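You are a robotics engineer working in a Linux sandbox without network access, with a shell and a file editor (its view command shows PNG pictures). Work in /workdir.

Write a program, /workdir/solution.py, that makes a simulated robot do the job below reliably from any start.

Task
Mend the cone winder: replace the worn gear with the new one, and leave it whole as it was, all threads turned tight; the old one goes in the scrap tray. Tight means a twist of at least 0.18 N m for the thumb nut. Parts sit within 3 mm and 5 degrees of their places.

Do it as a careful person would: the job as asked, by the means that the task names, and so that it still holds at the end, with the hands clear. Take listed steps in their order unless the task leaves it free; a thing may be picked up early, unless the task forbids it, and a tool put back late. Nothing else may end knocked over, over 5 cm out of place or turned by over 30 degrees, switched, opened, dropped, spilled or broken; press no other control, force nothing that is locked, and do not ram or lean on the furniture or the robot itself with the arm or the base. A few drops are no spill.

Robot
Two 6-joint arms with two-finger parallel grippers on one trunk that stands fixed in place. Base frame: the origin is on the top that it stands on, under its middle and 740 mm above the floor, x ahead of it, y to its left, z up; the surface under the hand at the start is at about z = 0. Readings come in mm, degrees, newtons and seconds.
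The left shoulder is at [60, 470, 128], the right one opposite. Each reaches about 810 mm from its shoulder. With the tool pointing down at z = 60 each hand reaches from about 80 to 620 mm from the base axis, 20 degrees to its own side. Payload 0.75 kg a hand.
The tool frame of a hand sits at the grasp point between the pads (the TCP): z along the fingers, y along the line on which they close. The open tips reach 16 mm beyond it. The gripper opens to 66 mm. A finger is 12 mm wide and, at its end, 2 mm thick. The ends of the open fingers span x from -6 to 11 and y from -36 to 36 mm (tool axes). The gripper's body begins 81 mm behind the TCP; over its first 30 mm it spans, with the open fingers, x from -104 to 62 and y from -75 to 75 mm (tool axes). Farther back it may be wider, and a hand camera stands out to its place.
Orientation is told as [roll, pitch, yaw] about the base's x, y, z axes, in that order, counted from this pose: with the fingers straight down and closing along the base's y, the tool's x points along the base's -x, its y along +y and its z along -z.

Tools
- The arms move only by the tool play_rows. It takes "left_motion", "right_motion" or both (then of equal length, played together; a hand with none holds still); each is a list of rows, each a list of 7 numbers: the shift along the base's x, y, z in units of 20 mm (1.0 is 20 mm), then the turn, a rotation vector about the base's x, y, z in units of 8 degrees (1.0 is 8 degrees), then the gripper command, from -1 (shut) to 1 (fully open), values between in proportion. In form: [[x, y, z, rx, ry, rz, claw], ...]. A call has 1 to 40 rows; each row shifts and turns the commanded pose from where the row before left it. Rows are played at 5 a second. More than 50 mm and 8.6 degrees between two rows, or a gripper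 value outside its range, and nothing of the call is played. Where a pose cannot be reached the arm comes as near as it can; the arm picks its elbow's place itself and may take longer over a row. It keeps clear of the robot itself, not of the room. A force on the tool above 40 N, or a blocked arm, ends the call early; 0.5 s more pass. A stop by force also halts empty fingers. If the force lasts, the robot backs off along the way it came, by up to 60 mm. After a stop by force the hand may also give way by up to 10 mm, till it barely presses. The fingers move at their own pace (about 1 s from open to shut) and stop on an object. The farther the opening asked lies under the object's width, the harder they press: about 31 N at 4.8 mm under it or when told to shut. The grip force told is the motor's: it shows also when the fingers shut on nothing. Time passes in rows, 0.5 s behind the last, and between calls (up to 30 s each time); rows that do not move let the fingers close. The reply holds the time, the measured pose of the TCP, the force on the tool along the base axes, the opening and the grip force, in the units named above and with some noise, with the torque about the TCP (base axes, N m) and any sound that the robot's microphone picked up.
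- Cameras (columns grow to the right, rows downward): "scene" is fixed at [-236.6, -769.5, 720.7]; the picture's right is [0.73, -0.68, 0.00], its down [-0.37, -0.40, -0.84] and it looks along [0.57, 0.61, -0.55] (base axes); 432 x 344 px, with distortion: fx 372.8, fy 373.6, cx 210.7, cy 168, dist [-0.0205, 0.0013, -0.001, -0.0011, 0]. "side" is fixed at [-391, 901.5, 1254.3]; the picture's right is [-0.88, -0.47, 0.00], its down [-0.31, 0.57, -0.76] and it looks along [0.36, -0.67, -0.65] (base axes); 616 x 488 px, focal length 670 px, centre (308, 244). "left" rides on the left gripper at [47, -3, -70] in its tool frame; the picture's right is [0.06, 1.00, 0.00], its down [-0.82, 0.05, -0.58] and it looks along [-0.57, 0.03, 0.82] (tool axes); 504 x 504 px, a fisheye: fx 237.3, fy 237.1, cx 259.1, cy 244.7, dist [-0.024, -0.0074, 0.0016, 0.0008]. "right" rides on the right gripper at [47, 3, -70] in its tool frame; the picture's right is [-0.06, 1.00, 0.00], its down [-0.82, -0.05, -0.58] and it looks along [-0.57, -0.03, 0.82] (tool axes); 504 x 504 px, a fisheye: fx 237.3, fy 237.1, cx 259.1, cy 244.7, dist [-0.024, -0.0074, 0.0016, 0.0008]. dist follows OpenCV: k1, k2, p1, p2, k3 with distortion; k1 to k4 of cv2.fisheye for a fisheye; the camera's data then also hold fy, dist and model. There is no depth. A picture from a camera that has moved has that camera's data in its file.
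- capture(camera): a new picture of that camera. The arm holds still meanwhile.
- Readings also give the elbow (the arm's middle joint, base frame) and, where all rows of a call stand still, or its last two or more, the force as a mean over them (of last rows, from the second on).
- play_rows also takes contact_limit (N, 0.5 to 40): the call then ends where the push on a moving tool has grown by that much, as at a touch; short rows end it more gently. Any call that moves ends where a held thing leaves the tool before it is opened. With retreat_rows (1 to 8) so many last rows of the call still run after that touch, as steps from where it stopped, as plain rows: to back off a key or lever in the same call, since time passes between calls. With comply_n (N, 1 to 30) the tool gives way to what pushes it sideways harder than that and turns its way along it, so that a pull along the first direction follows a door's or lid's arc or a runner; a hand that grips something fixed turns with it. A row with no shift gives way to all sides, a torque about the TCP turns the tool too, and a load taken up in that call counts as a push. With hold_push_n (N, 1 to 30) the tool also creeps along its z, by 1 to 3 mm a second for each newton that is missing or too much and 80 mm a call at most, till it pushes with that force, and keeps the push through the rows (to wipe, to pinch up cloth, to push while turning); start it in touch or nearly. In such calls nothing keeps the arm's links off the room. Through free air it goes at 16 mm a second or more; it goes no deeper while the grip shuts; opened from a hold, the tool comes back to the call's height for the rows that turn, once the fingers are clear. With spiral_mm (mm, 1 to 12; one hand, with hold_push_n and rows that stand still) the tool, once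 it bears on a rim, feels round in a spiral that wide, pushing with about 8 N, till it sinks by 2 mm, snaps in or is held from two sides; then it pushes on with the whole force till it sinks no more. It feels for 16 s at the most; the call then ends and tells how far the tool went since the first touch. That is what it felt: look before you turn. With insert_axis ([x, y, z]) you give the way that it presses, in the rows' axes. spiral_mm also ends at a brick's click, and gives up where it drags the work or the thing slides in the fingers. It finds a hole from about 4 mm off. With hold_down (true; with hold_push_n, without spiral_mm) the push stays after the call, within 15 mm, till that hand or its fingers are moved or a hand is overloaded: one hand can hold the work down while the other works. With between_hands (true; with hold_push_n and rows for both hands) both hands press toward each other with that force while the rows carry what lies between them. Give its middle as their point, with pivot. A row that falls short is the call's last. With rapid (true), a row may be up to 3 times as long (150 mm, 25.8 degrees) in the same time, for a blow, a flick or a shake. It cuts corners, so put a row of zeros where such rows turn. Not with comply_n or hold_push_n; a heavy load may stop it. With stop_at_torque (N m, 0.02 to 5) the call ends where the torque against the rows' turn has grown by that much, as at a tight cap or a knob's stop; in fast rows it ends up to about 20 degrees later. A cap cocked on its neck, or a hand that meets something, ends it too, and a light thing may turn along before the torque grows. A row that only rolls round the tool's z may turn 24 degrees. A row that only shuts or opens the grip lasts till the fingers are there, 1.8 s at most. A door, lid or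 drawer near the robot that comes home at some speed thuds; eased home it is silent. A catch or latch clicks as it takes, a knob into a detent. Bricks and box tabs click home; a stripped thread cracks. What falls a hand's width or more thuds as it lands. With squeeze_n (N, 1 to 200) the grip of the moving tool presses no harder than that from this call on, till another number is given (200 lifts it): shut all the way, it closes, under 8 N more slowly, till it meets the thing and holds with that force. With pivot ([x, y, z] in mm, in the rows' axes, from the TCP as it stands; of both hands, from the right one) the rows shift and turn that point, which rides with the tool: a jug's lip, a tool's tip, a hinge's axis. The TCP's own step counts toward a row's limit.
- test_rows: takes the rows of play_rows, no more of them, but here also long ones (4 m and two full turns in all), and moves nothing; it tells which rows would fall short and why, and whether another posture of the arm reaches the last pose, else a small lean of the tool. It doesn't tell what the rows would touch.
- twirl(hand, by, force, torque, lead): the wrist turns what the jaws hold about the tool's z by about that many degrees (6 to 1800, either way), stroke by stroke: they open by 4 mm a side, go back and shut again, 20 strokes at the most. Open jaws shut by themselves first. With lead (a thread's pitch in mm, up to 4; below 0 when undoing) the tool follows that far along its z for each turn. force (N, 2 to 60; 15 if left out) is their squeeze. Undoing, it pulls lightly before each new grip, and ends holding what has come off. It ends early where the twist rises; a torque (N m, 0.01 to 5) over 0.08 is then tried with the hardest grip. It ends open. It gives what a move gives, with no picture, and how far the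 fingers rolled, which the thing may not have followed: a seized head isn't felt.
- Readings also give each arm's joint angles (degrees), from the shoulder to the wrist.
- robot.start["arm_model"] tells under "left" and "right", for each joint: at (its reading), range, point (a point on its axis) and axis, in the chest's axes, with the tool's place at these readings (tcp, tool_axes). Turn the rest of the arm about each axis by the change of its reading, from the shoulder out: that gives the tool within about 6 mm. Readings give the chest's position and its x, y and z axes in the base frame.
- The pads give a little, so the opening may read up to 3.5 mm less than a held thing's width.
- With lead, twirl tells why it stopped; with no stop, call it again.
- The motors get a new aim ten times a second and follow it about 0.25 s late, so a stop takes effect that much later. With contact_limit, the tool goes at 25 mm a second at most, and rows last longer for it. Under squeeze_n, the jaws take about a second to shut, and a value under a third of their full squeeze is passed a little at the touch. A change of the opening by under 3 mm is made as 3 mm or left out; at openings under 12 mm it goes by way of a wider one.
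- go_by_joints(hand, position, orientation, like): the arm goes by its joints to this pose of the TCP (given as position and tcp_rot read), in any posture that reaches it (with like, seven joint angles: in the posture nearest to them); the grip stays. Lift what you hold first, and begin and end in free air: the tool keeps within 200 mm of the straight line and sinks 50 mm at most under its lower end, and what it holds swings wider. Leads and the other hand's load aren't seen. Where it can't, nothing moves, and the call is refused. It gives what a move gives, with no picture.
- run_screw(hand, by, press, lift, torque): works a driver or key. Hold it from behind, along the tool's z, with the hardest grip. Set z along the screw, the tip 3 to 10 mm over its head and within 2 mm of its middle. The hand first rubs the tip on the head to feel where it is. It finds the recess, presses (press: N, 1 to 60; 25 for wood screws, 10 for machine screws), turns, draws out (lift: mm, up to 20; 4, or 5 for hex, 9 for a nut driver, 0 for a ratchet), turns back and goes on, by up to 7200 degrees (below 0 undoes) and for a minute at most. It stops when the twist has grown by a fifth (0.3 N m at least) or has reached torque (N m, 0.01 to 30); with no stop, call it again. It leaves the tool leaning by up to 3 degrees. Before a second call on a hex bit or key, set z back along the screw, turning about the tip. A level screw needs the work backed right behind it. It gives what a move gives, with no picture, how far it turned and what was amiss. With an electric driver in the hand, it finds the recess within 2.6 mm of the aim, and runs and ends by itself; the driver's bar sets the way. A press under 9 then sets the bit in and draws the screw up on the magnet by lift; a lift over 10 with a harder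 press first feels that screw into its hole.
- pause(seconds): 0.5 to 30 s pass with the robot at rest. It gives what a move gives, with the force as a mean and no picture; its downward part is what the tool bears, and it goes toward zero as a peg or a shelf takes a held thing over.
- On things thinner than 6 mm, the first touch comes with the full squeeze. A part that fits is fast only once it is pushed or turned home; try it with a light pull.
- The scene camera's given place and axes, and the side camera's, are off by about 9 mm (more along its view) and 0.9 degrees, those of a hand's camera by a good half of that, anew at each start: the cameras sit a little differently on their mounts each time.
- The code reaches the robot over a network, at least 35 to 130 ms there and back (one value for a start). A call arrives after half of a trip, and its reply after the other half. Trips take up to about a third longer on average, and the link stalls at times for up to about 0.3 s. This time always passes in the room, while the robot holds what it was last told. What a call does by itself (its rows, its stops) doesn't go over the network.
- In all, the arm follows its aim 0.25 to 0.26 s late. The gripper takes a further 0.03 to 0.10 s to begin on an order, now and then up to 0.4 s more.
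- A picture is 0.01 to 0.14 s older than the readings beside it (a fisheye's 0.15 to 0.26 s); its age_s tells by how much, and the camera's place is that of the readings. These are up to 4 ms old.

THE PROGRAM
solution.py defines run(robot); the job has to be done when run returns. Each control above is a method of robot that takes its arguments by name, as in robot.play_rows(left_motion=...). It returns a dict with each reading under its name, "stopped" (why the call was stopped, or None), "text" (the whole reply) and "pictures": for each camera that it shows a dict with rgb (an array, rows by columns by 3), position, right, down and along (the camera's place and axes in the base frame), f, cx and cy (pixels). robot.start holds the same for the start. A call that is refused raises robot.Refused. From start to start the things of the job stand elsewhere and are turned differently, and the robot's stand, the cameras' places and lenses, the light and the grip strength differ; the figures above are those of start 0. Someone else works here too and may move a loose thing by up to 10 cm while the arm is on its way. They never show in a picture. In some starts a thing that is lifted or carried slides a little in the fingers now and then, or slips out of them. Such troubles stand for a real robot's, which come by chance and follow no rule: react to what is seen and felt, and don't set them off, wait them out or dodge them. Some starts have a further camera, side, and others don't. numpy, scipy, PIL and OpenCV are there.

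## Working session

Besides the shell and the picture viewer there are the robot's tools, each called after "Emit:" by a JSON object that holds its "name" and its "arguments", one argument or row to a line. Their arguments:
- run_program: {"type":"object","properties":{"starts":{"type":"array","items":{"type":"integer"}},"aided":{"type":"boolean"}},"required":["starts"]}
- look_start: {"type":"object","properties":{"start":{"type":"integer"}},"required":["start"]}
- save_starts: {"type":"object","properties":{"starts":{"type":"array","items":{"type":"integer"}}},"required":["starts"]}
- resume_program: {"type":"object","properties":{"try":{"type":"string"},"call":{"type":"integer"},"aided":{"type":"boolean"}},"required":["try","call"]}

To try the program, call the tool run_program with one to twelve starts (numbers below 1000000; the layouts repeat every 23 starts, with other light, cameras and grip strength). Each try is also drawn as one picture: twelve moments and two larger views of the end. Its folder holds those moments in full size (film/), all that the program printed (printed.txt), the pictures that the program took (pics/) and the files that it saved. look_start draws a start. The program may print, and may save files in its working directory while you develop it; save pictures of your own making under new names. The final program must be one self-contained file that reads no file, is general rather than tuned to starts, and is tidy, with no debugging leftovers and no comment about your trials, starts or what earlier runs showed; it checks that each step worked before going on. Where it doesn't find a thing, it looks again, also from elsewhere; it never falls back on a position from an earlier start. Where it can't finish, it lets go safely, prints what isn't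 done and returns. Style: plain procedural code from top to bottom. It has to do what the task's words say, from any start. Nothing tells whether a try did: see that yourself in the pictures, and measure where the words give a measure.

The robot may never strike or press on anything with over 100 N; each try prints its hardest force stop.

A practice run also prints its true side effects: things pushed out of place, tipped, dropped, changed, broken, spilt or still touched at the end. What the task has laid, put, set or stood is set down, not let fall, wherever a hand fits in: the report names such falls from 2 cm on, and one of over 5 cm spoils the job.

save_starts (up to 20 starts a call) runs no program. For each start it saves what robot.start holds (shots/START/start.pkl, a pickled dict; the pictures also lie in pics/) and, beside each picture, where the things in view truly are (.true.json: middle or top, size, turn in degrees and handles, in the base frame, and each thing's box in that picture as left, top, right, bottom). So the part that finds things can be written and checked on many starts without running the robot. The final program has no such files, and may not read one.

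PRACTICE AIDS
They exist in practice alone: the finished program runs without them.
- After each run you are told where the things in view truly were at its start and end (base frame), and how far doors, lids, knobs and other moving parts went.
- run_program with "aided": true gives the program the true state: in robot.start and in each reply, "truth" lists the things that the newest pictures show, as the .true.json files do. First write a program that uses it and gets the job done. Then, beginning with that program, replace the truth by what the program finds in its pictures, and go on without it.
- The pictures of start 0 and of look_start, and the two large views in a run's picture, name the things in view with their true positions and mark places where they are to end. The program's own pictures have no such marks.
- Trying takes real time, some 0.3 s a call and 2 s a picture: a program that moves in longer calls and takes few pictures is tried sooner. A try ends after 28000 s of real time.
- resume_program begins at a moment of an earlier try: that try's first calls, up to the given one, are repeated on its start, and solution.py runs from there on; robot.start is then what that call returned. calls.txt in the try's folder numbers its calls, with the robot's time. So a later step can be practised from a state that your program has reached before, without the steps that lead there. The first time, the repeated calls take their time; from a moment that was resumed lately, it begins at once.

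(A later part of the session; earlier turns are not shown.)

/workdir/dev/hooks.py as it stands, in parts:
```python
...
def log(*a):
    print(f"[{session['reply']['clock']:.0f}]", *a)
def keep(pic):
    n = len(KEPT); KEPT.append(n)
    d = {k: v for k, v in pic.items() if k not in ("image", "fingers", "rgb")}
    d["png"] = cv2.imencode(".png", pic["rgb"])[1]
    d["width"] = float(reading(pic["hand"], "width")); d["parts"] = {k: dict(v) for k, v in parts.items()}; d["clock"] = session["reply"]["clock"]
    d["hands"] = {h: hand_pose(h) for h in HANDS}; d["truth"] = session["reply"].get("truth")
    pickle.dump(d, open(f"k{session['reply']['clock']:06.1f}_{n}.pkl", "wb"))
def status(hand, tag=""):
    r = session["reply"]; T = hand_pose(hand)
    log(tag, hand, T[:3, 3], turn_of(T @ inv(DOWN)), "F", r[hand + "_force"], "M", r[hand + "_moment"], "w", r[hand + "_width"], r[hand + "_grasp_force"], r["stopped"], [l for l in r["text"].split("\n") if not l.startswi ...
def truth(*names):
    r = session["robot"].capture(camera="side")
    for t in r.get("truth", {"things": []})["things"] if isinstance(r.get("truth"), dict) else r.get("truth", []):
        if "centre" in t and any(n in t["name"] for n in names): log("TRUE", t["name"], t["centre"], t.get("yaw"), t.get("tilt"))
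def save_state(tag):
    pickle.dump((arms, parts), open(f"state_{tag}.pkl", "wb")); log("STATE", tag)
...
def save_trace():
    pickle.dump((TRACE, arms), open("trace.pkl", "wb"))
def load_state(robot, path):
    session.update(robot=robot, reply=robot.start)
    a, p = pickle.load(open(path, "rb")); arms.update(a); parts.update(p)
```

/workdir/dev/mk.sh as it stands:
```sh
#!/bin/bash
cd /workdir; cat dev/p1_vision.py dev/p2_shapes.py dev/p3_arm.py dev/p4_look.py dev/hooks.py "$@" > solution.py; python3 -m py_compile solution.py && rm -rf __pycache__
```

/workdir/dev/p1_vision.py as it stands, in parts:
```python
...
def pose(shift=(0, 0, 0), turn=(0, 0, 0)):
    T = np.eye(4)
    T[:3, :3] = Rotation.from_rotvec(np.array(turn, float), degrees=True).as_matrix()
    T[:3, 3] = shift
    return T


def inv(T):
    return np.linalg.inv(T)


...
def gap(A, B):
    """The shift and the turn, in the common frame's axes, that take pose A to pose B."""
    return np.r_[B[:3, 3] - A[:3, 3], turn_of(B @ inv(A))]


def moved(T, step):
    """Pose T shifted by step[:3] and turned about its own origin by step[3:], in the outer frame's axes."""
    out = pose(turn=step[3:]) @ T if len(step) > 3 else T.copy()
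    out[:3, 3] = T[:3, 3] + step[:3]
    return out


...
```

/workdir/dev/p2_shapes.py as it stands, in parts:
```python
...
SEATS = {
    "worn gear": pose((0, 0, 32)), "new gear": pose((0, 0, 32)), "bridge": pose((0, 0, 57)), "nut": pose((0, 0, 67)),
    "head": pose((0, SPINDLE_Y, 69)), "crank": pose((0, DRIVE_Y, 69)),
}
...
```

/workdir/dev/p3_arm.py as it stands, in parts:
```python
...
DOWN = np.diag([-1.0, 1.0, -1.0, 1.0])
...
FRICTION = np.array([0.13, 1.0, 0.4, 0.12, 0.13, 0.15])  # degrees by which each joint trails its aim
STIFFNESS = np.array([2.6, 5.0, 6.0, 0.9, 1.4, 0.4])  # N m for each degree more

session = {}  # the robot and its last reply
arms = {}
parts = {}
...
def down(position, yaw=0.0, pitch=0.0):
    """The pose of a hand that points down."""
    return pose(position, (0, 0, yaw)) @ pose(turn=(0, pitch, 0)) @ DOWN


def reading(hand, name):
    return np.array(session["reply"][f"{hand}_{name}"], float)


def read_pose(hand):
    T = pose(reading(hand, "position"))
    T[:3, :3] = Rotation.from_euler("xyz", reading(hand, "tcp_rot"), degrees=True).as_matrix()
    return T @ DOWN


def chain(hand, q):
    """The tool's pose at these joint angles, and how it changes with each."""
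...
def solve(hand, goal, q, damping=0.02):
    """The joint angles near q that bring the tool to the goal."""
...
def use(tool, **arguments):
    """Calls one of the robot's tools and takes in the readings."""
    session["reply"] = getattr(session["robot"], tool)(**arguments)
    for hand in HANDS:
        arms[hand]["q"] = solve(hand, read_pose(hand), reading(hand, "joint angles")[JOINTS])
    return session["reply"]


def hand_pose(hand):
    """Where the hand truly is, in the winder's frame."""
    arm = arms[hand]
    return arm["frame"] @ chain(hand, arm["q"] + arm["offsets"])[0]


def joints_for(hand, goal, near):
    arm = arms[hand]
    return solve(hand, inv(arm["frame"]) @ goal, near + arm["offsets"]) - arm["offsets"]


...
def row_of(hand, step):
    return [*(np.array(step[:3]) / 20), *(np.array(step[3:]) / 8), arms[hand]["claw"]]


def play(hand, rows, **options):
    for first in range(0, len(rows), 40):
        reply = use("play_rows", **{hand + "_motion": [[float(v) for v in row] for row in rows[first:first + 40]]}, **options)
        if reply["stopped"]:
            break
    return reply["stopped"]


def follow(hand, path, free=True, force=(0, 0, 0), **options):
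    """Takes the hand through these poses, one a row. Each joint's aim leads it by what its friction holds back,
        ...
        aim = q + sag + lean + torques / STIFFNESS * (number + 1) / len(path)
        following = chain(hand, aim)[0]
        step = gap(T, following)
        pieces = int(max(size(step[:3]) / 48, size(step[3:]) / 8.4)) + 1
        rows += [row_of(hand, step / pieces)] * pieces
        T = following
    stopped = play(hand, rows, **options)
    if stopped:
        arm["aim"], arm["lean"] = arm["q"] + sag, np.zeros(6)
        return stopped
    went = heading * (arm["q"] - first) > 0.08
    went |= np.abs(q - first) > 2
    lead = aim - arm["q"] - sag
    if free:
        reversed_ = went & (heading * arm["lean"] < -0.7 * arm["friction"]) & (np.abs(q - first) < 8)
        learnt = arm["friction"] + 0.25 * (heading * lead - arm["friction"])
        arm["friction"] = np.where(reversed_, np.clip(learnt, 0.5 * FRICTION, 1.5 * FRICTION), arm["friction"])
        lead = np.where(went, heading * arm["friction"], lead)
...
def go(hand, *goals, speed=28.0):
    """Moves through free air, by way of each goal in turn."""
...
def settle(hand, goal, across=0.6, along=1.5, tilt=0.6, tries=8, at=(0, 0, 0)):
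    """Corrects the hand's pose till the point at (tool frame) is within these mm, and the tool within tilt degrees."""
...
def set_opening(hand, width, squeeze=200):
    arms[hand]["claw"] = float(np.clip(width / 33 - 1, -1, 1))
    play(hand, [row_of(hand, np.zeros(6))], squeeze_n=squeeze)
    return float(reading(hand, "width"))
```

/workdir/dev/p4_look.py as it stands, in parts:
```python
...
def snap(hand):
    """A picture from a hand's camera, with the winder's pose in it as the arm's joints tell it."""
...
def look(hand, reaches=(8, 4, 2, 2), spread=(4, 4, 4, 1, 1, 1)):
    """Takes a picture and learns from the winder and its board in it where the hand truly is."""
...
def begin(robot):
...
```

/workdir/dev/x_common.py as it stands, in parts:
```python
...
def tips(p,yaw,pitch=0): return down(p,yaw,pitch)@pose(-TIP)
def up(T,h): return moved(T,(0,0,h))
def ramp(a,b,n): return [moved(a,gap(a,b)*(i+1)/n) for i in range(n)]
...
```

Emit:
{"name": "resume_program", "arguments": {
  "try": "012_start0",
  "call": 100,
  "aided": true
}}

```text
start 0: the program ran to its end; ended at 536 s after 34 calls; force stops 0; side effects: winder base is still touched; picture: runs/013_start0/film.png
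truly, at the start (base frame, mm): drive gear middle [255.0, 82.0, 58.0], turned -90.0 degrees; spindle gear middle [255.0, -40.0, 58.0], turned -90.0 degrees; new gear middle [208.0, -172.0, 23.0], turned -121.0 degrees; bridge plate middle [255.0, 30.0, 62.0], turned -90.0 degrees; thumb nut middle [255.0, 10.0, 75.0], turned -90.0 degrees; winding head middle [255.0, -40.0, 104.0], turned -90.0 degrees; winder crank middle [255.0, 99.0, 96.0], turned -90.0 degrees; worn gear middle [255.0, 10.0, 44.0], turned -84.0 degrees; scrap tray top [270.0, -340.0, 15.0], turned -90.0 degrees; cone winder base middle [255.0, 30.0, 44.0], turned -90.0 degrees; cone winder project board middle [320.0, -70.0, 6.0], turned -90.0 degrees; scrap tray middle [270.0, -340.0, 22.0], turned -90.0 degrees; cone winder leaflet middle [574.0, -405.0, 133.0], turned -90.0 degrees; paper tape roll middle [650.0, 220.0, 8.0], turned -90.0 degrees; blue t-shirt middle [422.0, 421.0, 34.0], its own corners (two of the hem, then the upper outer ends) [[422.0, 352.0, 2.0], [422.0, 409.0, 1.0], [516.0, 450.0, 1.0], [340.0, 362.0, 5.0]], the middle of its top edge [427.0, 512.0, 2.0], 21% lying open; ribbon reel middle [640.0, 315.0, 11.0], turned -20.0 degrees
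truly, at the end (base frame, mm): drive gear middle [255.0, 81.0, 58.0], turned -94.0 degrees; spindle gear middle [254.0, -41.0, 58.0], turned -91.0 degrees; new gear middle [208.0, -172.0, 23.0], turned -121.0 degrees; bridge plate middle [255.0, 29.0, 62.0], turned -91.0 degrees; thumb nut middle [332.0, -6.0, 19.0], turned 128.0 degrees; winding head middle [363.0, -138.0, 46.0], turned -91.0 degrees; winder crank middle [244.0, 240.0, 33.0], turned -89.0 degrees; worn gear middle [255.0, 9.0, 44.0], turned -84.0 degrees; scrap tray top [270.0, -340.0, 15.0], turned -90.0 degrees; cone winder base middle [255.0, 29.0, 44.0], turned -90.0 degrees; cone winder project board middle [320.0, -70.0, 6.0], turned -90.0 degrees; blue t-shirt middle [422.0, 421.0, 34.0], its own corners (two of the hem, then the upper outer ends) [[422.0, 352.0, 2.0], [422.0, 409.0, 1.0], [516.0, 450.0, 1.0], [340.0, 362.0, 5.0]], the middle of its top edge [427.0, 512.0, 2.0], 21% lying open; scrap tray middle [270.0, -340.0, 22.0], turned -90.0 degrees; paper tape roll middle [650.0, 220.0, 8.0], turned -90.0 degrees; ribbon reel middle [640.0, 315.0, 11.0], turned -20.0 degrees
05] [ -1.91   0.7  138.72]
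[136] look right 415 0.86 [ 0.28 -0.12 -0.64  0.03  0.04 -0.01] [ 0.17 -1.26 96.01]
[140] look right 413 0.86 [-0.06  0.12  0.19 -0.02 -0.06  0.  ] [ 0.46  0.37 90.95]
[140] at right [ 0.4   0.49 91.14] [ 0.06 -0.14 59.75] F [2.6, 5.3, 1.6] M [0.08, -0.04, -0.02] w 41.8 0.1 None []
[140] STATE twirl
[199] twirl right [-0.94  0.54 83.84] [  0.23  -1.29 118.73] F [-0.4, -1.0, 0.2] M [0.01, 0.01, -0.02] w 66.0 0.1 None ['fingers rolled: -360.0', 'strokes: 5']
[199] TRUE thumb nut [255.0, 10.0, 76.0] -92.0 0
[199] TRUE cone winder base [255.0, 30.0, 44.0] -90.0 0
[241] twirl right [ 0.01  0.05 88.82] [   0.53    1.34 -127.11] F [1.2, 2.0, 0.7] M [-0.07, 0.05, 0.04] w 65.9 0.1 None ['fingers rolled: -360.0', 'strokes: 3']
[241] TRUE thumb nut [255.0, 10.0, 77.0] -92.0 0
[241] TRUE cone winder base [255.0, 30.0, 44.0] -90.0 0
[294] twirl right [-0.5  -0.75 87.17] [ 0.58 -0.45 60.39] F [1.1, 2.8, 0.7] M [-0.07, 0.07, -0.03] w 60.9 0.0 None ['fingers rolled: -360.0', 'strokes: 4']
[294] TRUE thumb nut [255.0, 10.0, 78.0] -94.0 0
[294] TRUE cone winder base [255.0, 30.0, 44.0] -90.0 0
[333] twirl right [-0.9  -1.45 86.85] [ 0.45 -0.31 58.99] F [1.1, 2.2, 0.3] M [-0.1, 0.03, -0.01] w 40.5 0.0 None ['fingers rolled: -360.0', 'strokes: 4']
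[333] TRUE thumb nut [255.0, 9.0, 80.0] -99.0 0
[333] TRUE cone winder base [255.0, 29.0, 44.0] -90.0 0
[374] twirl right [-0.4  -0.83 90.01] [ 0.4  -0.13 57.67] F [0.8, 1.2, 1.1] M [0.03, -0.02, -0.05] w 60.3 0.0 None ['fingers rolled: -360.0', 'strokes: 4']
[374] TRUE thumb nut [255.0, 9.0, 81.0] -104.0 0
[374] TRUE cone winder base [255.0, 29.0, 44.0] -90.0 0
[430] twirl right [ 0.32  0.96 92.6 ] [ 1.06 -0.01 65.24] F [1.0, 2.0, 0.5] M [-0.11, 0.07, -0.01] w 65.7 0.1 None ['fingers rolled: -360.0', 'strokes: 4']
[430] TRUE thumb nut [255.0, 9.0, 82.0] -107.0 0
[430] TRUE cone winder base [255.0, 29.0, 44.0] -90.0 0
[495] twirl right [ 1.41 -2.2  91.47] [  1.4   -1.94 170.68] F [2.3, 3.7, 1.6] M [-0.05, 0.06, 0.01] w 66.0 0.1 None ['fingers rolled: -360.0', 'strokes: 3']
[495] TRUE thumb nut [255.0, 10.0, 82.0] -112.0 0
[495] TRUE cone winder base [255.0, 29.0, 44.0] -90.0 0
[536] twirl right [-0.73 -2.28 91.14] [ 1.42 -0.19 79.35] F [0.2, -0.1, 0.9] M [0.09, -0.08, -0.04] w 7.2 31.0 the grip shut on nothing ['fingers rolled: -205.0', 'strokes: 2', 'stopped: the grip shut on nothing']
[536] TRUE thumb nut [332.0, -6.0, 19.0] 128.0 0
[536] TRUE cone winder base [255.0, 29.0, 44.0] -90.0 0
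[536] STATE off
```

```bash
cd /workdir
cat > dev/e10.py <<'E'
def roll(hand,deg,rise=0,n=None,**o):
    T=hand_pose(hand); n=n or int(abs(deg)/8)+1
    return follow(hand,[moved(T,np.array([0,0,rise,0,0,deg])*(i+1)/n) for i in range(n)],free=False,**o)
def run(robot):
    load_state(robot,'/workdir/runs/012_start0/state_nut.pkl')
    parts['crank']['pose']=None; parts['nut']['untouched']=False
    h='right'
    set_opening(h,40)
    z=90.5; G=down((0,0,z),-85)
    go(h,down((0,0,140),-85)); look(h); go(h,up(G,6),speed=12); look(h); settle(h,G,0.6,1,0.6); look(h); status(h,'at')
    set_opening(h,0)
    for i in range(12):
        play(h,[row_of(h,[0,0,0,0,0,1.0 if i<6 else 4])]+[row_of(h,np.zeros(6))]*3); log(reading(h,'joint angles')[6],reading(h,'moment')[2],session['reply'].get(h+'_mean moment'));truth('nut')
    arms[h]['aim']=arms[h]['q']+0; arms[h]['lean']=np.zeros(6)
    for k in range(8):
        a=280 if k==0 else 305
        roll(h,a,a/360*1.25); status(h,'rolled'); truth('nut'); z+=a/360*1.25
        T=hand_pose(h); follow(h,ramp(T,up(T,4),3),free=False); status(h,'pull'); truth('nut','base')
        if hand_pose(h)[2,3]>T[2,3]+2.3: break
        follow(h,[up(hand_pose(h),-0.5)],free=False); status(h,'relax')
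        set_opening(h,40); status(h,'open'); roll(h,-305); status(h,'back'); settle(h,down((0,0,z),-85),0.8,1,1); look(h); set_opening(h,0)
    parts['nut'].update(hand=h,pose=inv(hand_pose(h))@pose((0,0,hand_pose(h)[2,3]-23.5)))
    go(h,up(hand_pose(h),15),speed=10); look(h); go(h,up(hand_pose(h),25)); look(h); truth('nut')
    go(h,down((100,-60,100),0)); P=pose((100,-60,11)); G=down((100,-60,11+23.5),0)
    go(h,up(G,8)); follow(h,ramp(hand_pose(h),up(G,-2),4),free=False); status(h,'put'); set_opening(h,44); truth('nut'); parts['nut'].update(hand=None,pose=P)
    go(h,up(G,40)); look(h); go(h,down((40,-60,150),0)); look(h); go(h,down((20,-220,170),0)); look(h)
    save_state('nutoff'); save_trace()
E
dev/mk.sh dev/x_common.py dev/e10.py
```

```text
(no output)
```

Emit:
{"name": "resume_program", "arguments": {
  "try": "012_start0",
  "call": 100,
  "aided": true
}}

```text
start 0: the program crashed; ended at 179 s after 41 calls; force stops 0; side effects: winder bridge is still touched; picture: runs/014_start0/film.png
truly, at the start (base frame, mm): drive gear middle [255.0, 82.0, 58.0], turned -90.0 degrees; spindle gear middle [255.0, -40.0, 58.0], turned -90.0 degrees; new gear middle [208.0, -172.0, 23.0], turned -121.0 degrees; bridge plate middle [255.0, 30.0, 62.0], turned -90.0 degrees; thumb nut middle [255.0, 10.0, 75.0], turned -90.0 degrees; winding head middle [255.0, -40.0, 104.0], turned -90.0 degrees; winder crank middle [255.0, 99.0, 96.0], turned -90.0 degrees; worn gear middle [255.0, 10.0, 44.0], turned -84.0 degrees; scrap tray top [270.0, -340.0, 15.0], turned -90.0 degrees; cone winder base middle [255.0, 30.0, 44.0], turned -90.0 degrees; cone winder project board middle [320.0, -70.0, 6.0], turned -90.0 degrees; scrap tray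 middle [270.0, -340.0, 22.0], turned -90.0 degrees; cone winder leaflet middle [574.0, -405.0, 133.0], turned -90.0 degrees; paper tape roll middle [650.0, 220.0, 8.0], turned -90.0 degrees; blue t-shirt middle [422.0, 421.0, 34.0], its own corners (two of the hem, then the upper outer ends) [[422.0, 352.0, 2.0], [422.0, 409.0, 1.0], [516.0, 450.0, 1.0], [340.0, 362.0, 5.0]], the middle of its top edge [427.0, 512.0, 2.0], 21% lying open; ribbon reel middle [640.0, 315.0, 11.0], turned -20.0 degrees
truly, at the end (base frame, mm): drive gear middle [256.0, 81.0, 58.0], turned -95.0 degrees; spindle gear middle [248.0, -41.0, 58.0], turned -94.0 degrees; new gear middle [208.0, -172.0, 23.0], turned -121.0 degrees; bridge plate middle [253.0, 29.0, 62.0], turned -94.0 degrees; thumb nut middle [251.0, 9.0, 76.0], turned -151.0 degrees; winding head middle [363.0, -138.0, 46.0], turned -91.0 degrees; winder crank middle [244.0, 240.0, 33.0], turned -89.0 degrees; worn gear middle [251.0, 9.0, 44.0], turned -87.0 degrees; scrap tray top [270.0, -340.0, 15.0], turned -90.0 degrees; cone winder base middle [252.0, 29.0, 44.0], turned -93.0 degrees; cone winder project board middle [320.0, -70.0, 6.0], turned -90.0 degrees; blue t-shirt middle [422.0, 421.0, 34.0], its own corners (two of the hem, then the upper outer ends) [[422.0, 352.0, 2.0], [422.0, 409.0, 1.0], [516.0, 450.0, 1.0], [340.0, 362.0, 5.0]], the middle of its top edge [427.0, 512.0, 2.0], 21% lying open; scrap tray middle [270.0, -340.0, 22.0], turned -90.0 degrees; paper tape roll middle [650.0, 220.0, 8.0], turned -90.0 degrees; ribbon reel middle [640.0, 315.0, 11.0], turned -20.0 degrees
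[255.0, 10.0, 75.0] -88.0 0
[149] 147.4 -0.04 None
[149] TRUE thumb nut [255.0, 10.0, 75.0] -86.0 0
[150] 146.3 -0.06 None
[150] TRUE thumb nut [255.0, 10.0, 75.0] -86.0 0
[152] 142.5 -0.07 None
[152] TRUE thumb nut [255.0, 10.0, 75.0] -82.0 0
[153] 138.7 -0.03 None
[153] TRUE thumb nut [255.0, 10.0, 75.0] -78.0 0
[155] 134.8 -0.07 None
[155] TRUE thumb nut [255.0, 10.0, 75.0] -74.0 0
[156] 130.9 -0.05 None
[156] TRUE thumb nut [255.0, 10.0, 75.0] -71.0 0
[158] 126.9 -0.04 None
[158] TRUE thumb nut [255.0, 10.0, 75.0] -67.0 0
[160] 122.8 -0.03 None
[160] TRUE thumb nut [255.0, 10.0, 75.0] -63.0 0
[168] rolled right [-0.43 -0.15 90.06] [  -0.67   -1.25 -135.32] F [-2.2, -5.8, 7.3] M [0.24, 0.05, -0.06] w 25.5 30.9 None []
[168] TRUE thumb nut [255.0, 10.0, 76.0] -146.0 0
[169] pull right [-0.22  0.03 90.03] [  -1.38   -1.87 -134.62] F [-0.5, -3.4, -10.4] M [0.36, 0.03, 0.05] w 25.4 30.7 None []
[169] TRUE thumb nut [255.0, 10.0, 76.0] -147.0 0
[169] TRUE cone winder base [255.0, 30.0, 44.0] -90.0 0
[170] relax right [-0.23 -0.06 89.86] [  -1.15   -1.77 -134.61] F [4.5, 6.6, 4.4] M [-0.12, -0.02, 0.02] w 25.4 31.3 None []
[172] open right [-0.23  0.04 89.88] [  -1.07   -1.61 -134.52] F [0.8, 1.4, -0.2] M [-0.08, 0.06, 0.0] w 40.3 0.0 None []
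[178] back right [-2.59 -0.07 82.44] [-0.2  -1.01 46.44] F [-0.8, 0.2, 0.2] M [-0.04, 0.02, 0.98] w 47.2 20.2 stopped in row 27 (right hand): the arm was blocked; the commanded pose is now the measured one ['stops so far: 1', 'stopped in row 27 (right hand): the arm was blocked; the commanded pose is now the measured one']
Traceback (most recent call last):
  File "solution.py", line 757, in run
    set_opening(h,40); status(h,'open'); roll(h,-305); status(h,'back'); settle(h,down((0,0,z),-85),0.8,1,1); look(h); set_opening(h,0)
                                                                         ~~~~~~^^^^^^^^^^^^^^^^^^^^^^^^^^^^^
  File "solution.py", line 499, in settle
    go(hand, goal, speed=12)
    ~~^^^^^^^^^^^^^^^^^^^^^^
  File "solution.py", line 488, in go
    raise Unfinished(f"the {hand} arm was stopped on its way ({stopped})")
<run_path>.Unfinished: the right arm was stopped on its way (stopped in row 3 (right hand): the held thing left the tool; the commanded pose is now the measured one)
```

```bash
cd /workdir && cat runs/014_start0/printed.txt | cut -c1-150 | grep -v "winder base" | head -75
```

```text
[134] look right 467 0.94 [ 0.39 -0.27 -0.28 -0.06  0.14  0.06] [ -1.9   -1.33 136.43]
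[137] look right 401 0.91 [-0.13  0.08  0.08  0.02 -0.07  0.02] [ 0.77 -0.15 97.49]
[139] look right 388 0.9 [ 0.1  -0.2   0.    0.03  0.03 -0.04] [-0.49 -0.23 89.77]
[139] at right [-0.39 -0.43 89.77] [  0.05   0.25 -84.89] F [1.3, 1.8, 1.7] M [-0.07, 0.03, 0.04] w 39.8 0.0 None []
[142] 151.4 -0.1 None
[142] TRUE thumb nut [255.0, 10.0, 75.0] -90.0 0
[144] 150.7 -0.18 None
[144] TRUE thumb nut [255.0, 10.0, 75.0] -89.0 0
[146] 149.6 -0.08 None
[146] TRUE thumb nut [255.0, 10.0, 75.0] -88.0 0
[147] 148.7 -0.04 None
[147] TRUE thumb nut [255.0, 10.0, 75.0] -88.0 0
[149] 147.4 -0.04 None
[149] TRUE thumb nut [255.0, 10.0, 75.0] -86.0 0
[150] 146.3 -0.06 None
[150] TRUE thumb nut [255.0, 10.0, 75.0] -86.0 0
[152] 142.5 -0.07 None
[152] TRUE thumb nut [255.0, 10.0, 75.0] -82.0 0
[153] 138.7 -0.03 None
[153] TRUE thumb nut [255.0, 10.0, 75.0] -78.0 0
[155] 134.8 -0.07 None
[155] TRUE thumb nut [255.0, 10.0, 75.0] -74.0 0
[156] 130.9 -0.05 None
[156] TRUE thumb nut [255.0, 10.0, 75.0] -71.0 0
[158] 126.9 -0.04 None
[158] TRUE thumb nut [255.0, 10.0, 75.0] -67.0 0
[160] 122.8 -0.03 None
[160] TRUE thumb nut [255.0, 10.0, 75.0] -63.0 0
[168] rolled right [-0.43 -0.15 90.06] [  -0.67   -1.25 -135.32] F [-2.2, -5.8, 7.3] M [0.24, 0.05, -0.06] w 25.5 30.9 None []
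[168] TRUE thumb nut [255.0, 10.0, 76.0] -146.0 0
[169] pull right [-0.22  0.03 90.03] [  -1.38   -1.87 -134.62] F [-0.5, -3.4, -10.4] M [0.36, 0.03, 0.05] w 25.4 30.7 None []
[169] TRUE thumb nut [255.0, 10.0, 76.0] -147.0 0
[170] relax right [-0.23 -0.06 89.86] [  -1.15   -1.77 -134.61] F [4.5, 6.6, 4.4] M [-0.12, -0.02, 0.02] w 25.4 31.3 None []
[172] open right [-0.23  0.04 89.88] [  -1.07   -1.61 -134.52] F [0.8, 1.4, -0.2] M [-0.08, 0.06, 0.0] w 40.3 0.0 None []
[178] back right [-2.59 -0.07 82.44] [-0.2  -1.01 46.44] F [-0.8, 0.2, 0.2] M [-0.04, 0.02, 0.98] w 47.2 20.2 stopped in row 27 (right hand): the arm 
Traceback (most recent call last):
  File "solution.py", line 757, in run
    set_opening(h,40); status(h,'open'); roll(h,-305); status(h,'back'); settle(h,down((0,0,z),-85),0.8,1,1); look(h); set_opening(h,0)
                                                                         ~~~~~~^^^^^^^^^^^^^^^^^^^^^^^^^^^^^
  File "solution.py", line 499, in settle
    go(hand, goal, speed=12)
    ~~^^^^^^^^^^^^^^^^^^^^^^
  File "solution.py", line 488, in go
    raise Unfinished(f"the {hand} arm was stopped on its way ({stopped})")
<run_path>.Unfinished: the right arm was stopped on its way (stopped in row 3 (right hand): the held thing left the tool; the commanded pose is now th
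```

```bash
cd /workdir && cat > dev/e7.py <<'E'
def run(robot):
    begin(robot); h='left'
    go('right',down((60,-260,215)))
    def show(cmd,tag=''):
        q=arms[h]['q']; log(tag,gap(read_pose(h),cmd),solve(h,cmd,q)-q)
    print(robot.test_rows(left_motion=[[0,0,0,0,0,0,1],[40,0,0,0,0,0,1]])['text'])
    cmd=down((255,80,190))
    r=use('go_by_joints',hand=h,position=[255,80,190],orientation=[0,0,0]); show(cmd,'gbj'); status(h)
    def turn(w,n=6):
        nonlocal cmd
        play(h,[row_of(h,np.array(w)/n)]*n+[row_of(h,np.zeros(6))]*2); cmd=moved(cmd,np.array(w,float)); show(cmd,w)
    turn([0,0,0,0,0,0],1)
    for i in range(2): turn([0,0,0,0,0,45])
    for i in range(7): turn([0,0,0,0,0,-45])
    turn([0,0,0,0,0,225],10)
    for w in ([0,0,-25],[0,0,25],[25,0,0],[-25,0,0],[0,25,0],[0,-25,0]): turn(w+[0,0,0],4)
E
dev/mk.sh dev/e7.py
```

```text
(no output)
```

Emit:
{"name": "run_program", "arguments": {
  "starts": [1],
  "aided": true
}}

```text
start 1: the program ran to its end; ended at 39 s after 20 calls; force stops 0; side effects: none; picture: runs/015_start1/film.png
truly, at the start (base frame, mm): drive gear middle [255.0, 82.0, 58.0], turned -90.0 degrees; spindle gear middle [255.0, -40.0, 58.0], turned -90.0 degrees; new gear middle [161.0, -240.0, 19.0], turned -94.0 degrees; bridge plate middle [255.0, 30.0, 62.0], turned -90.0 degrees; thumb nut middle [255.0, 10.0, 75.0], turned -90.0 degrees; winding head middle [255.0, -40.0, 104.0], turned -90.0 degrees; winder crank middle [255.0, 99.0, 96.0], turned -90.0 degrees; worn gear middle [255.0, 10.0, 44.0], turned -84.0 degrees; scrap tray top [270.0, -340.0, 15.0], turned -90.0 degrees; cone winder base middle [255.0, 30.0, 44.0], turned -90.0 degrees; scrap tray middle [270.0, -340.0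, 22.0], turned -90.0 degrees; cone winder project board middle [320.0, -70.0, 6.0], turned -90.0 degrees; cone winder leaflet middle [580.0, -402.0, 133.0], turned -91.0 degrees; blue t-shirt middle [422.0, 421.0, 34.0], its own corners (two of the hem, then the upper outer ends) [[422.0, 352.0, 2.0], [422.0, 409.0, 1.0], [516.0, 450.0, 1.0], [340.0, 362.0, 5.0]], the middle of its top edge [427.0, 512.0, 2.0], 21% lying open; paper tape roll middle [650.0, 220.0, 8.0], turned -90.0 degrees; ribbon reel middle [640.0, 315.0, 11.0], turned -20.0 degrees
truly, at the end (base frame, mm): drive gear middle [255.0, 82.0, 58.0], turned -90.0 degrees; spindle gear middle [255.0, -40.0, 58.0], turned -90.0 degrees; new gear middle [161.0, -240.0, 19.0], turned -94.0 degrees; bridge plate middle [255.0, 30.0, 62.0], turned -90.0 degrees; thumb nut middle [255.0, 10.0, 75.0], turned -90.0 degrees; winding head middle [255.0, -40.0, 104.0], turned -90.0 degrees; winder crank middle [255.0, 99.0, 96.0], turned -90.0 degrees; worn gear middle [255.0, 10.0, 44.0], turned -84.0 degrees; scrap tray top [270.0, -340.0, 15.0], turned -90.0 degrees; cone winder base middle [255.0, 30.0, 44.0], turned -90.0 degrees; scrap tray middle [270.0, -340.0, 22.0], turned -90.0 degrees; cone winder project board middle [320.0, -70.0, 6.0], turned -90.0 degrees; cone winder leaflet middle [580.0, -402.0, 133.0], turned -91.0 degrees; blue t-shirt middle [422.0, 421.0, 34.0], its own corners (two of the hem, then the upper outer ends) [[422.0, 352.0, 2.0], [422.0, 409.0, 1.0], [516.0, 450.0, 1.0], [340.0, 362.0, 5.0]], the middle of its top edge [427.0, 512.0, 2.0], 21% lying open; paper tape roll middle [650.0, 220.0, 8.0], turned -90.0 degrees
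[0] winder [254.   8.   0.] [ 0.  0. -5.]
left hand would fall short: row 2 (row 2: the arm is stretched; short by 715.0 mm and 0.0 degrees; no clear posture reaches the last pose from here)
[4] gbj [-2.3   1.1  17.9  -2.3  -1.1   0.22] [ 0.18 -2.46  0.16  0.06 -0.25  0.4 ]
[4]  left [ -2.89  70.92 172.1 ] [2.25 1.2  4.78] F [3.3, -4.7, 0.2] M [0.08, 0.02, -0.05] w 66.0 0.1 None []
[6] [0, 0, 0, 0, 0, 0] [-2.    0.7  18.2  -2.3  -1.1   0.22] [ 0.17 -2.36 -0.04  0.06 -0.15  0.38]
[8] [0, 0, 0, 0, 0, 45] [-0.9   1.   18.4  -2.34 -1.19  0.48] [ 0.05 -2.38 -0.06 -0.01 -0.19  0.53]
[10] [0, 0, 0, 0, 0, 45] [-0.9   1.   18.4  -2.4  -1.19  0.27] [ 0.04 -2.42  0.    0.01 -0.27  0.31]
[12] [0, 0, 0, 0, 0, -45] [-0.6   1.   19.   -2.19 -1.2  -0.11] [ 0.06 -2.27 -0.33 -0.1   0.1  -0.05]
[14] [0, 0, 0, 0, 0, -45] [-0.9   0.9  18.6  -2.2  -1.01 -0.28] [ 0.02 -2.21 -0.34  0.08  0.13 -0.27]
[17] [0, 0, 0, 0, 0, -45] [-0.1   0.5  18.8  -2.33 -1.21 -0.38] [ 0.01 -2.22 -0.37 -0.05 -0.03 -0.37]
[19] [0, 0, 0, 0, 0, -45] [-0.3   0.4  18.8  -2.4  -1.21 -0.33] [ 0.02 -2.26 -0.31 -0.02 -0.11 -0.31]
[21] [0, 0, 0, 0, 0, -45] [-0.1   0.4  18.7  -2.33 -1.2  -0.02] [ 0.   -2.2  -0.38 -0.03 -0.04 -0.01]
[23] [0, 0, 0, 0, 0, -45] [-0.4   0.2  18.7  -2.39 -1.21 -0.47] [ 0.05 -2.23 -0.34 -0.02 -0.12 -0.43]
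[25] [0, 0, 0, 0, 0, -45] [-0.4   0.1  18.7  -2.47 -1.21 -0.28] [ 0.03 -2.26 -0.29  0.02 -0.2  -0.25]
[28] [0, 0, 0, 0, 0, 225] [ 0.2   0.4  18.3  -2.4  -1.3   0.23] [-0.01 -2.24 -0.25 -0.08 -0.24  0.22]
[30] [0, 0, -25, 0, 0, 0] [ 0.2   0.5  12.4  -1.8  -1.    0.22] [-0.01 -1.82  0.28 -0.08 -0.52  0.21]
[32] [0, 0, 25, 0, 0, 0] [ 0.4  -0.3  19.8  -2.5  -1.4   0.23] [ 0.03 -2.21 -0.58 -0.12 -0.07  0.27]
[34] [25, 0, 0, 0, 0, 0] [ 2.2 -0.8  5.  -0.6 -0.5  0. ] [-0.13 -0.22 -0.63 -0.14  0.08 -0.13]
[36] [-25, 0, 0, 0, 0, 0] [-2.2   0.9  18.6  -2.5  -1.4   0.13] [ 0.26 -2.65  0.31 -0.12 -0.52  0.39]
[37] [0, 25, 0, 0, 0, 0] [ 0.6   2.2  16.7  -2.3  -1.4  -0.07] [-0.14 -2.47  0.22 -0.16 -0.44 -0.2 ]
[39] [0, -25, 0, 0, 0, 0] [-0.4 -1.6  5.5 -0.7 -0.5  0.1] [ 0.2  -0.41 -0.47 -0.13  0.02  0.31]
```

```bash
cd /workdir
python3 - <<'E'
s=open('dev/p3_arm.py').read()
s=s.replace("STIFFNESS =","SAG = np.array([0, -1.35, -0.1, 0, -0.2, 0])  # degrees by which each joint's aim has to lead it for the arm's weight\nSTIFFNESS =")
s=s.replace('''        arm["aim"], arm["lean"] = arm["q"] + sag, np.zeros(6)\n''','''        arm["aim"], arm["lean"] = arm["q"], -sag\n''')
s+='''

def swing(hand, goal):
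    """Goes through free air by the joints. After that the commanded pose is known exactly."""
    arm = arms[hand]
    aim = joints_for(hand, goal, arm["q"]) + SAG
    T = chain(hand, aim)[0]
    orientation = Rotation.from_matrix((T @ DOWN)[:3, :3]).as_euler("xyz", degrees=True)
    use("go_by_joints", hand=hand, position=T[:3, 3].tolist(), orientation=orientation.tolist(),
        like=np.insert(aim, 2, 0).tolist())
    arm["aim"], arm["lean"] = aim, aim - arm["q"] - SAG


def lean_on(hand, lean, rows=2, **options):
    """Lets each joint's aim lead it by this much, beyond what the arm's weight takes."""
    arm = arms[hand]
    sag = arm["aim"] - arm["q"] - arm["lean"]
    aims = np.linspace(arm["aim"], arm["q"] + sag + lean, rows + 1)
    poses = [chain(hand, aim)[0] for aim in aims]
    stopped = play(hand, [row_of(hand, gap(A, B)) for A, B in zip(poses, poses[1:])], **options)
    arm["aim"] = arm["q"] if stopped else aims[-1]
    arm["lean"] = arm["aim"] - arm["q"] - sag
    return stopped


def roll(hand, angle, speed=20.0, **options):
    """Turns the wrist's last joint alone; above 0 is clockwise, seen from behind the hand."""
    arm = arms[hand]
    return lean_on(hand, arm["lean"] + [0, 0, 0, 0, 0, angle], int(np.ceil(abs(angle) / speed)), **options)
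'''
open('dev/p3_arm.py','w').write(s)
E
cat > dev/e10.py <<'E'
def run(robot):
    load_state(robot,'/workdir/runs/012_start0/state_nut.pkl')
    parts['crank']['pose']=None; parts['nut']['untouched']=False
    h='right'
    set_opening(h,40)
    z=90.5; G=down((0,0,z),60)
    swing(h,down((0,0,150),60)); status(h,'swung'); log(arms[h]['lean']); look(h); go(h,up(G,6),speed=12); look(h); settle(h,G,0.6,1,0.6); look(h); status(h,'at')
    lean_on(h,np.zeros(6)); status(h,'centred')
    for sq in (8,14,22,200):
        set_opening(h,0,sq); status(h,'shut')
        for i in range(10):
            roll(h,1.0); log(sq,arms[h]['q'][5].round(1),arms[h]['lean'][5].round(2),reading(h,'moment')[2],reading(h,'grasp_force'),reading(h,'width'),session['reply']['stopped'],session['reply'].get('heard'))
        truth('nut'); lean_on(h,np.zeros(6)); set_opening(h,40)
E
dev/mk.sh dev/x_common.py dev/e10.py
```

```text
(no output)
```

Emit:
{"name": "resume_program", "arguments": {
  "try": "012_start0",
  "call": 100,
  "aided": true
}}

```text
start 0: the program ran to its end; ended at 191 s after 68 calls; force stops 0; side effects: none; picture: runs/016_start0/film.png
truly, at the start (base frame, mm): drive gear middle [255.0, 82.0, 58.0], turned -90.0 degrees; spindle gear middle [255.0, -40.0, 58.0], turned -90.0 degrees; new gear middle [208.0, -172.0, 23.0], turned -121.0 degrees; bridge plate middle [255.0, 30.0, 62.0], turned -90.0 degrees; thumb nut middle [255.0, 10.0, 75.0], turned -90.0 degrees; winding head middle [255.0, -40.0, 104.0], turned -90.0 degrees; winder crank middle [255.0, 99.0, 96.0], turned -90.0 degrees; worn gear middle [255.0, 10.0, 44.0], turned -84.0 degrees; scrap tray top [270.0, -340.0, 15.0], turned -90.0 degrees; cone winder base middle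 [255.0, 30.0, 44.0], turned -90.0 degrees; cone winder project board middle [320.0, -70.0, 6.0], turned -90.0 degrees; scrap tray middle [270.0, -340.0, 22.0], turned -90.0 degrees; cone winder leaflet middle [574.0, -405.0, 133.0], turned -90.0 degrees; paper tape roll middle [650.0, 220.0, 8.0], turned -90.0 degrees; blue t-shirt middle [422.0, 421.0, 34.0], its own corners (two of the hem, then the upper outer ends) [[422.0, 352.0, 2.0], [422.0, 409.0, 1.0], [516.0, 450.0, 1.0], [340.0, 362.0, 5.0]], the middle of its top edge [427.0, 512.0, 2.0], 21% lying open; ribbon reel middle [640.0, 315.0, 11.0], turned -20.0 degrees
truly, at the end (base frame, mm): drive gear middle [255.0, 82.0, 58.0], turned -92.0 degrees; spindle gear middle [255.0, -40.0, 58.0], turned -90.0 degrees; new gear middle [208.0, -172.0, 23.0], turned -121.0 degrees; bridge plate middle [255.0, 30.0, 62.0], turned -90.0 degrees; thumb nut middle [255.0, 10.0, 75.0], turned -100.0 degrees; winding head middle [363.0, -138.0, 46.0], turned -91.0 degrees; winder crank middle [244.0, 240.0, 33.0], turned -89.0 degrees; worn gear middle [255.0, 10.0, 44.0], turned -84.0 degrees; scrap tray top [270.0, -340.0, 15.0], turned -90.0 degrees; cone winder base middle [255.0, 30.0, 44.0], turned -90.0 degrees; cone winder project board middle [320.0, -70.0, 6.0], turned -90.0 degrees; blue t-shirt middle [422.0, 421.0, 34.0], its own corners (two of the hem, then the upper outer ends) [[422.0, 352.0, 2.0], [422.0, 409.0, 1.0], [516.0, 450.0, 1.0], [340.0, 362.0, 5.0]], the middle of its top edge [427.0, 512.0, 2.0], 21% lying open; scrap tray middle [270.0, -340.0, 22.0], turned -90.0 degrees; paper tape roll middle [650.0, 220.0, 8.0], turned -90.0 degrees; ribbon reel middle [640.0, 315.0, 11.0], turned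 -20.0 degrees
  0.6  89.84] [-0.19 -0.38 60.08] F [0.8, 1.0, -0.2] M [0.03, -0.09, -0.02] w 39.8 0.1 None []
[142] shut right [-0.07  0.7  90.01] [-0.15 -0.24 60.08] F [1.0, 1.5, 5.1] M [-0.09, 0.07, -0.03] w 26.5 8.9 None []
[143] 8 7.4 0.77 0.07 8.9 26.6 None None
[144] 8 8.5 0.69 0.08 8.4 26.6 None None
[145] 8 9.5 0.67 0.09 9.1 26.6 None None
[146] 8 10.6 0.58 0.06 8.5 26.5 None None
[146] 8 11.1 1.1 0.08 8.4 26.5 None None
[147] 8 12.3 0.83 0.08 9.1 26.5 None None
[148] 8 13.6 0.55 0.03 8.1 26.4 None None
[149] 8 14.4 0.73 0.08 8.2 26.4 None None
[150] 8 15.2 0.95 0.09 8.5 26.3 None None
[150] 8 16.6 0.57 0.06 8.1 26.3 None None
[150] TRUE thumb nut [255.0, 10.0, 75.0] -90.0 0
[156] shut right [ 0.13  0.7  89.93] [-0.09 -0.34 50.59] F [1.3, 1.8, 0.9] M [-0.09, 0.04, -0.01] w 26.0 12.0 None []
[156] 14 16.7 0.9 0.08 11.9 26.0 None None
[157] 14 17.9 0.69 0.03 11.5 26.0 None None
[158] 14 19.1 0.51 0.05 11.6 25.9 None None
[159] 14 19.7 0.89 0.11 14.9 25.7 None None
[160] 14 20.4 1.2 0.14 14.9 25.7 None None
[160] 14 21.4 1.23 0.17 14.6 25.7 None None
[161] 14 22.4 1.2 0.17 14.6 25.7 None None
[162] 14 23.6 1.0 0.1 15.1 25.7 None None
[163] 14 24.2 1.42 0.18 14.6 25.7 None None
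[164] 14 25.2 1.35 0.16 15.1 25.7 None None
[164] TRUE thumb nut [255.0, 10.0, 75.0] -92.0 0
[168] shut right [ 0.22  0.6  89.58] [ 0.05 -0.56 42.4 ] F [0.2, 2.8, 0.3] M [-0.06, 0.06, 0.0] w 25.6 20.1 None []
[168] 22 25.2 0.68 0.19 20.0 25.6 None None
[169] 22 25.8 1.04 0.23 19.7 25.6 None None
[170] 22 26.8 1.06 0.24 20.0 25.6 None None
[171] 22 27.6 1.23 0.28 20.2 25.5 None None
[172] 22 28.5 1.35 0.3 20.1 25.5 None None
[173] 22 29.8 1.06 0.33 20.7 25.6 None None
[174] 22 30.4 1.47 0.33 20.1 25.6 None None
[174] 22 31.4 1.45 0.34 20.3 25.6 None None
[175] 22 32.4 1.46 0.33 20.3 25.6 None None
[176] 22 33.7 1.19 0.31 20.4 25.7 None None
[176] TRUE thumb nut [255.0, 10.0, 75.0] -97.0 0
[180] shut right [ 0.41  0.52 89.4 ] [-0.02 -0.78 33.62] F [0.7, 1.6, 0.8] M [-0.07, 0.06, 0.07] w 25.5 30.9 None []
[181] 200 33.8 0.76 0.23 30.9 25.5 None None
[182] 200 34.2 1.36 0.39 31.0 25.5 None None
[182] 200 35.0 1.58 0.42 30.7 25.5 None None
[183] 200 35.9 1.69 0.48 31.1 25.5 None None
[184] 200 37.2 1.36 0.39 30.8 25.6 None None
[185] 200 38.1 1.46 0.36 30.8 25.6 None None
[186] 200 39.2 1.35 0.34 31.4 25.7 None None
[187] 200 40.0 1.57 0.38 31.1 25.7 None None
[188] 200 40.8 1.78 0.37 30.7 25.9 None None
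[188] 200 42.2 1.39 0.35 31.8 25.9 None None
[188] TRUE thumb nut [255.0, 10.0, 75.0] -100.0 0
```

```bash
cd /workdir && cat runs/016_start0/printed.txt | cut -c1-150 | head -14
```

```text
[131] swung right [  1.45   0.31 149.72] [ 0.18 -0.02 59.52] F [2.1, 4.6, 1.8] M [-0.1, 0.05, -0.01] w 39.8 0.1 None []
[131] [ 0.18 -0.12  0.15 -0.13  0.09 -0.3 ]
[131] look right 482 0.94 [ 0.01 -0.16  0.37  0.08  0.13  0.05] [  1.48   0.5  149.38]
[134] look right 371 0.85 [ 0.14 -0.16 -0.34  0.01  0.   -0.05] [-0.27 -1.64 94.44]
[139] look right 368 0.84 [-0.09 -0.03  0.26 -0.01 -0.04  0.04] [ 1.21  0.57 90.37]
[139] at right [ 1.12  0.54 90.62] [-0.18 -0.17 60.05] F [0.2, -0.7, -1.1] M [-0.04, 0.01, 0.02] w 39.8 0.0 None []
[140] centred right [ 1.14  0.6  89.84] [-0.19 -0.38 60.08] F [0.8, 1.0, -0.2] M [0.03, -0.09, -0.02] w 39.8 0.1 None []
[142] shut right [-0.07  0.7  90.01] [-0.15 -0.24 60.08] F [1.0, 1.5, 5.1] M [-0.09, 0.07, -0.03] w 26.5 8.9 None []
[143] 8 7.4 0.77 0.07 8.9 26.6 None None
[144] 8 8.5 0.69 0.08 8.4 26.6 None None
[145] 8 9.5 0.67 0.09 9.1 26.6 None None
[146] 8 10.6 0.58 0.06 8.5 26.5 None None
[146] 8 11.1 1.1 0.08 8.4 26.5 None None
[147] 8 12.3 0.83 0.08 9.1 26.5 None None
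```

```bash
cd /workdir
cat > dev/e10.py <<'E'
def run(robot):
    load_state(robot,'/workdir/runs/012_start0/state_nut.pkl')
    parts['crank']['pose']=None; parts['nut']['untouched']=False
    h='right'; arm=arms[h]
    set_opening(h,40)
    z=90.5; G=down((0,0,z),-85)
    swing(h,down((0,0,150),-85)); look(h); go(h,up(G,6),speed=12); look(h); settle(h,G,0.6,1,0.6); look(h); status(h,'at')
    for k in range(10):
        lean_on(h,np.zeros(6)); roll(h,165-arm['q'][5]); set_opening(h,0); status(h,'shut')
        T=hand_pose(h); follow(h,ramp(T,up(T,1.0),2),free=False)
        roll(h,-330); status(h,'rolled'); truth('nut')
        T=hand_pose(h); follow(h,ramp(T,up(T,3.5),3),free=False); status(h,'pull'); truth('nut')
        if hand_pose(h)[2,3]>T[2,3]+2.0: break
        lean_on(h,np.zeros(6)); set_opening(h,40)
    parts['nut'].update(hand=h,pose=pose((0,0,23.5),(0,180,0)))
    go(h,up(hand_pose(h),15),speed=10); look(h); go(h,up(hand_pose(h),25)); truth('nut'); roll(h,200); look(h)
    go(h,down((100,-60,100),30)); P=pose((100,-60,11)); G=down((100,-60,11+23.5),30)
    go(h,up(G,8)); follow(h,ramp(hand_pose(h),up(G,-2),4),free=False); status(h,'put'); lean_on(h,np.zeros(6)); set_opening(h,44); truth('nut'); parts['nut'].update(hand=None,pose=P)
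    go(h,up(G,40)); look(h); go(h,down((40,-60,150),0)); look(h); go(h,down((20,-220,170),0)); look(h)
    h='left'; set_opening(h,50); swing(h,down((0,60,160),85)); look(h)
    G=tips((0,24,59.5),90); go(h,up(G,40)); look(h); go(h,up(G,6),speed=12); look(h); settle(h,G); look(h); lean_on(h,np.zeros(6)); set_opening(h,0); status(h,'shut')
    G=hand_pose(h); parts['bridge'].update(hand=h,untouched=False,pose=inv(G)@SEATS['bridge'])
    for dz in (5,12,20,32,45):
        follow(h,ramp(hand_pose(h),up(G,dz),4),free=False); status(h,'lift'); truth('bridge','base'); keep(snap(h))
    go(h,up(G,60)); look(h); go(h,moved(G,(120,140,60))); look(h); go(h,moved(G,(120,140,-30))); look(h)
    h='right'; go(h,down((30,0,160),0)); look(h); go(h,down((10,0,110),-30)); look(h); go(h,down((10,0,120),60)); look(h)
    save_state('open'); save_trace()
E
dev/mk.sh dev/x_common.py dev/e10.py
```

```text
(no output)
```

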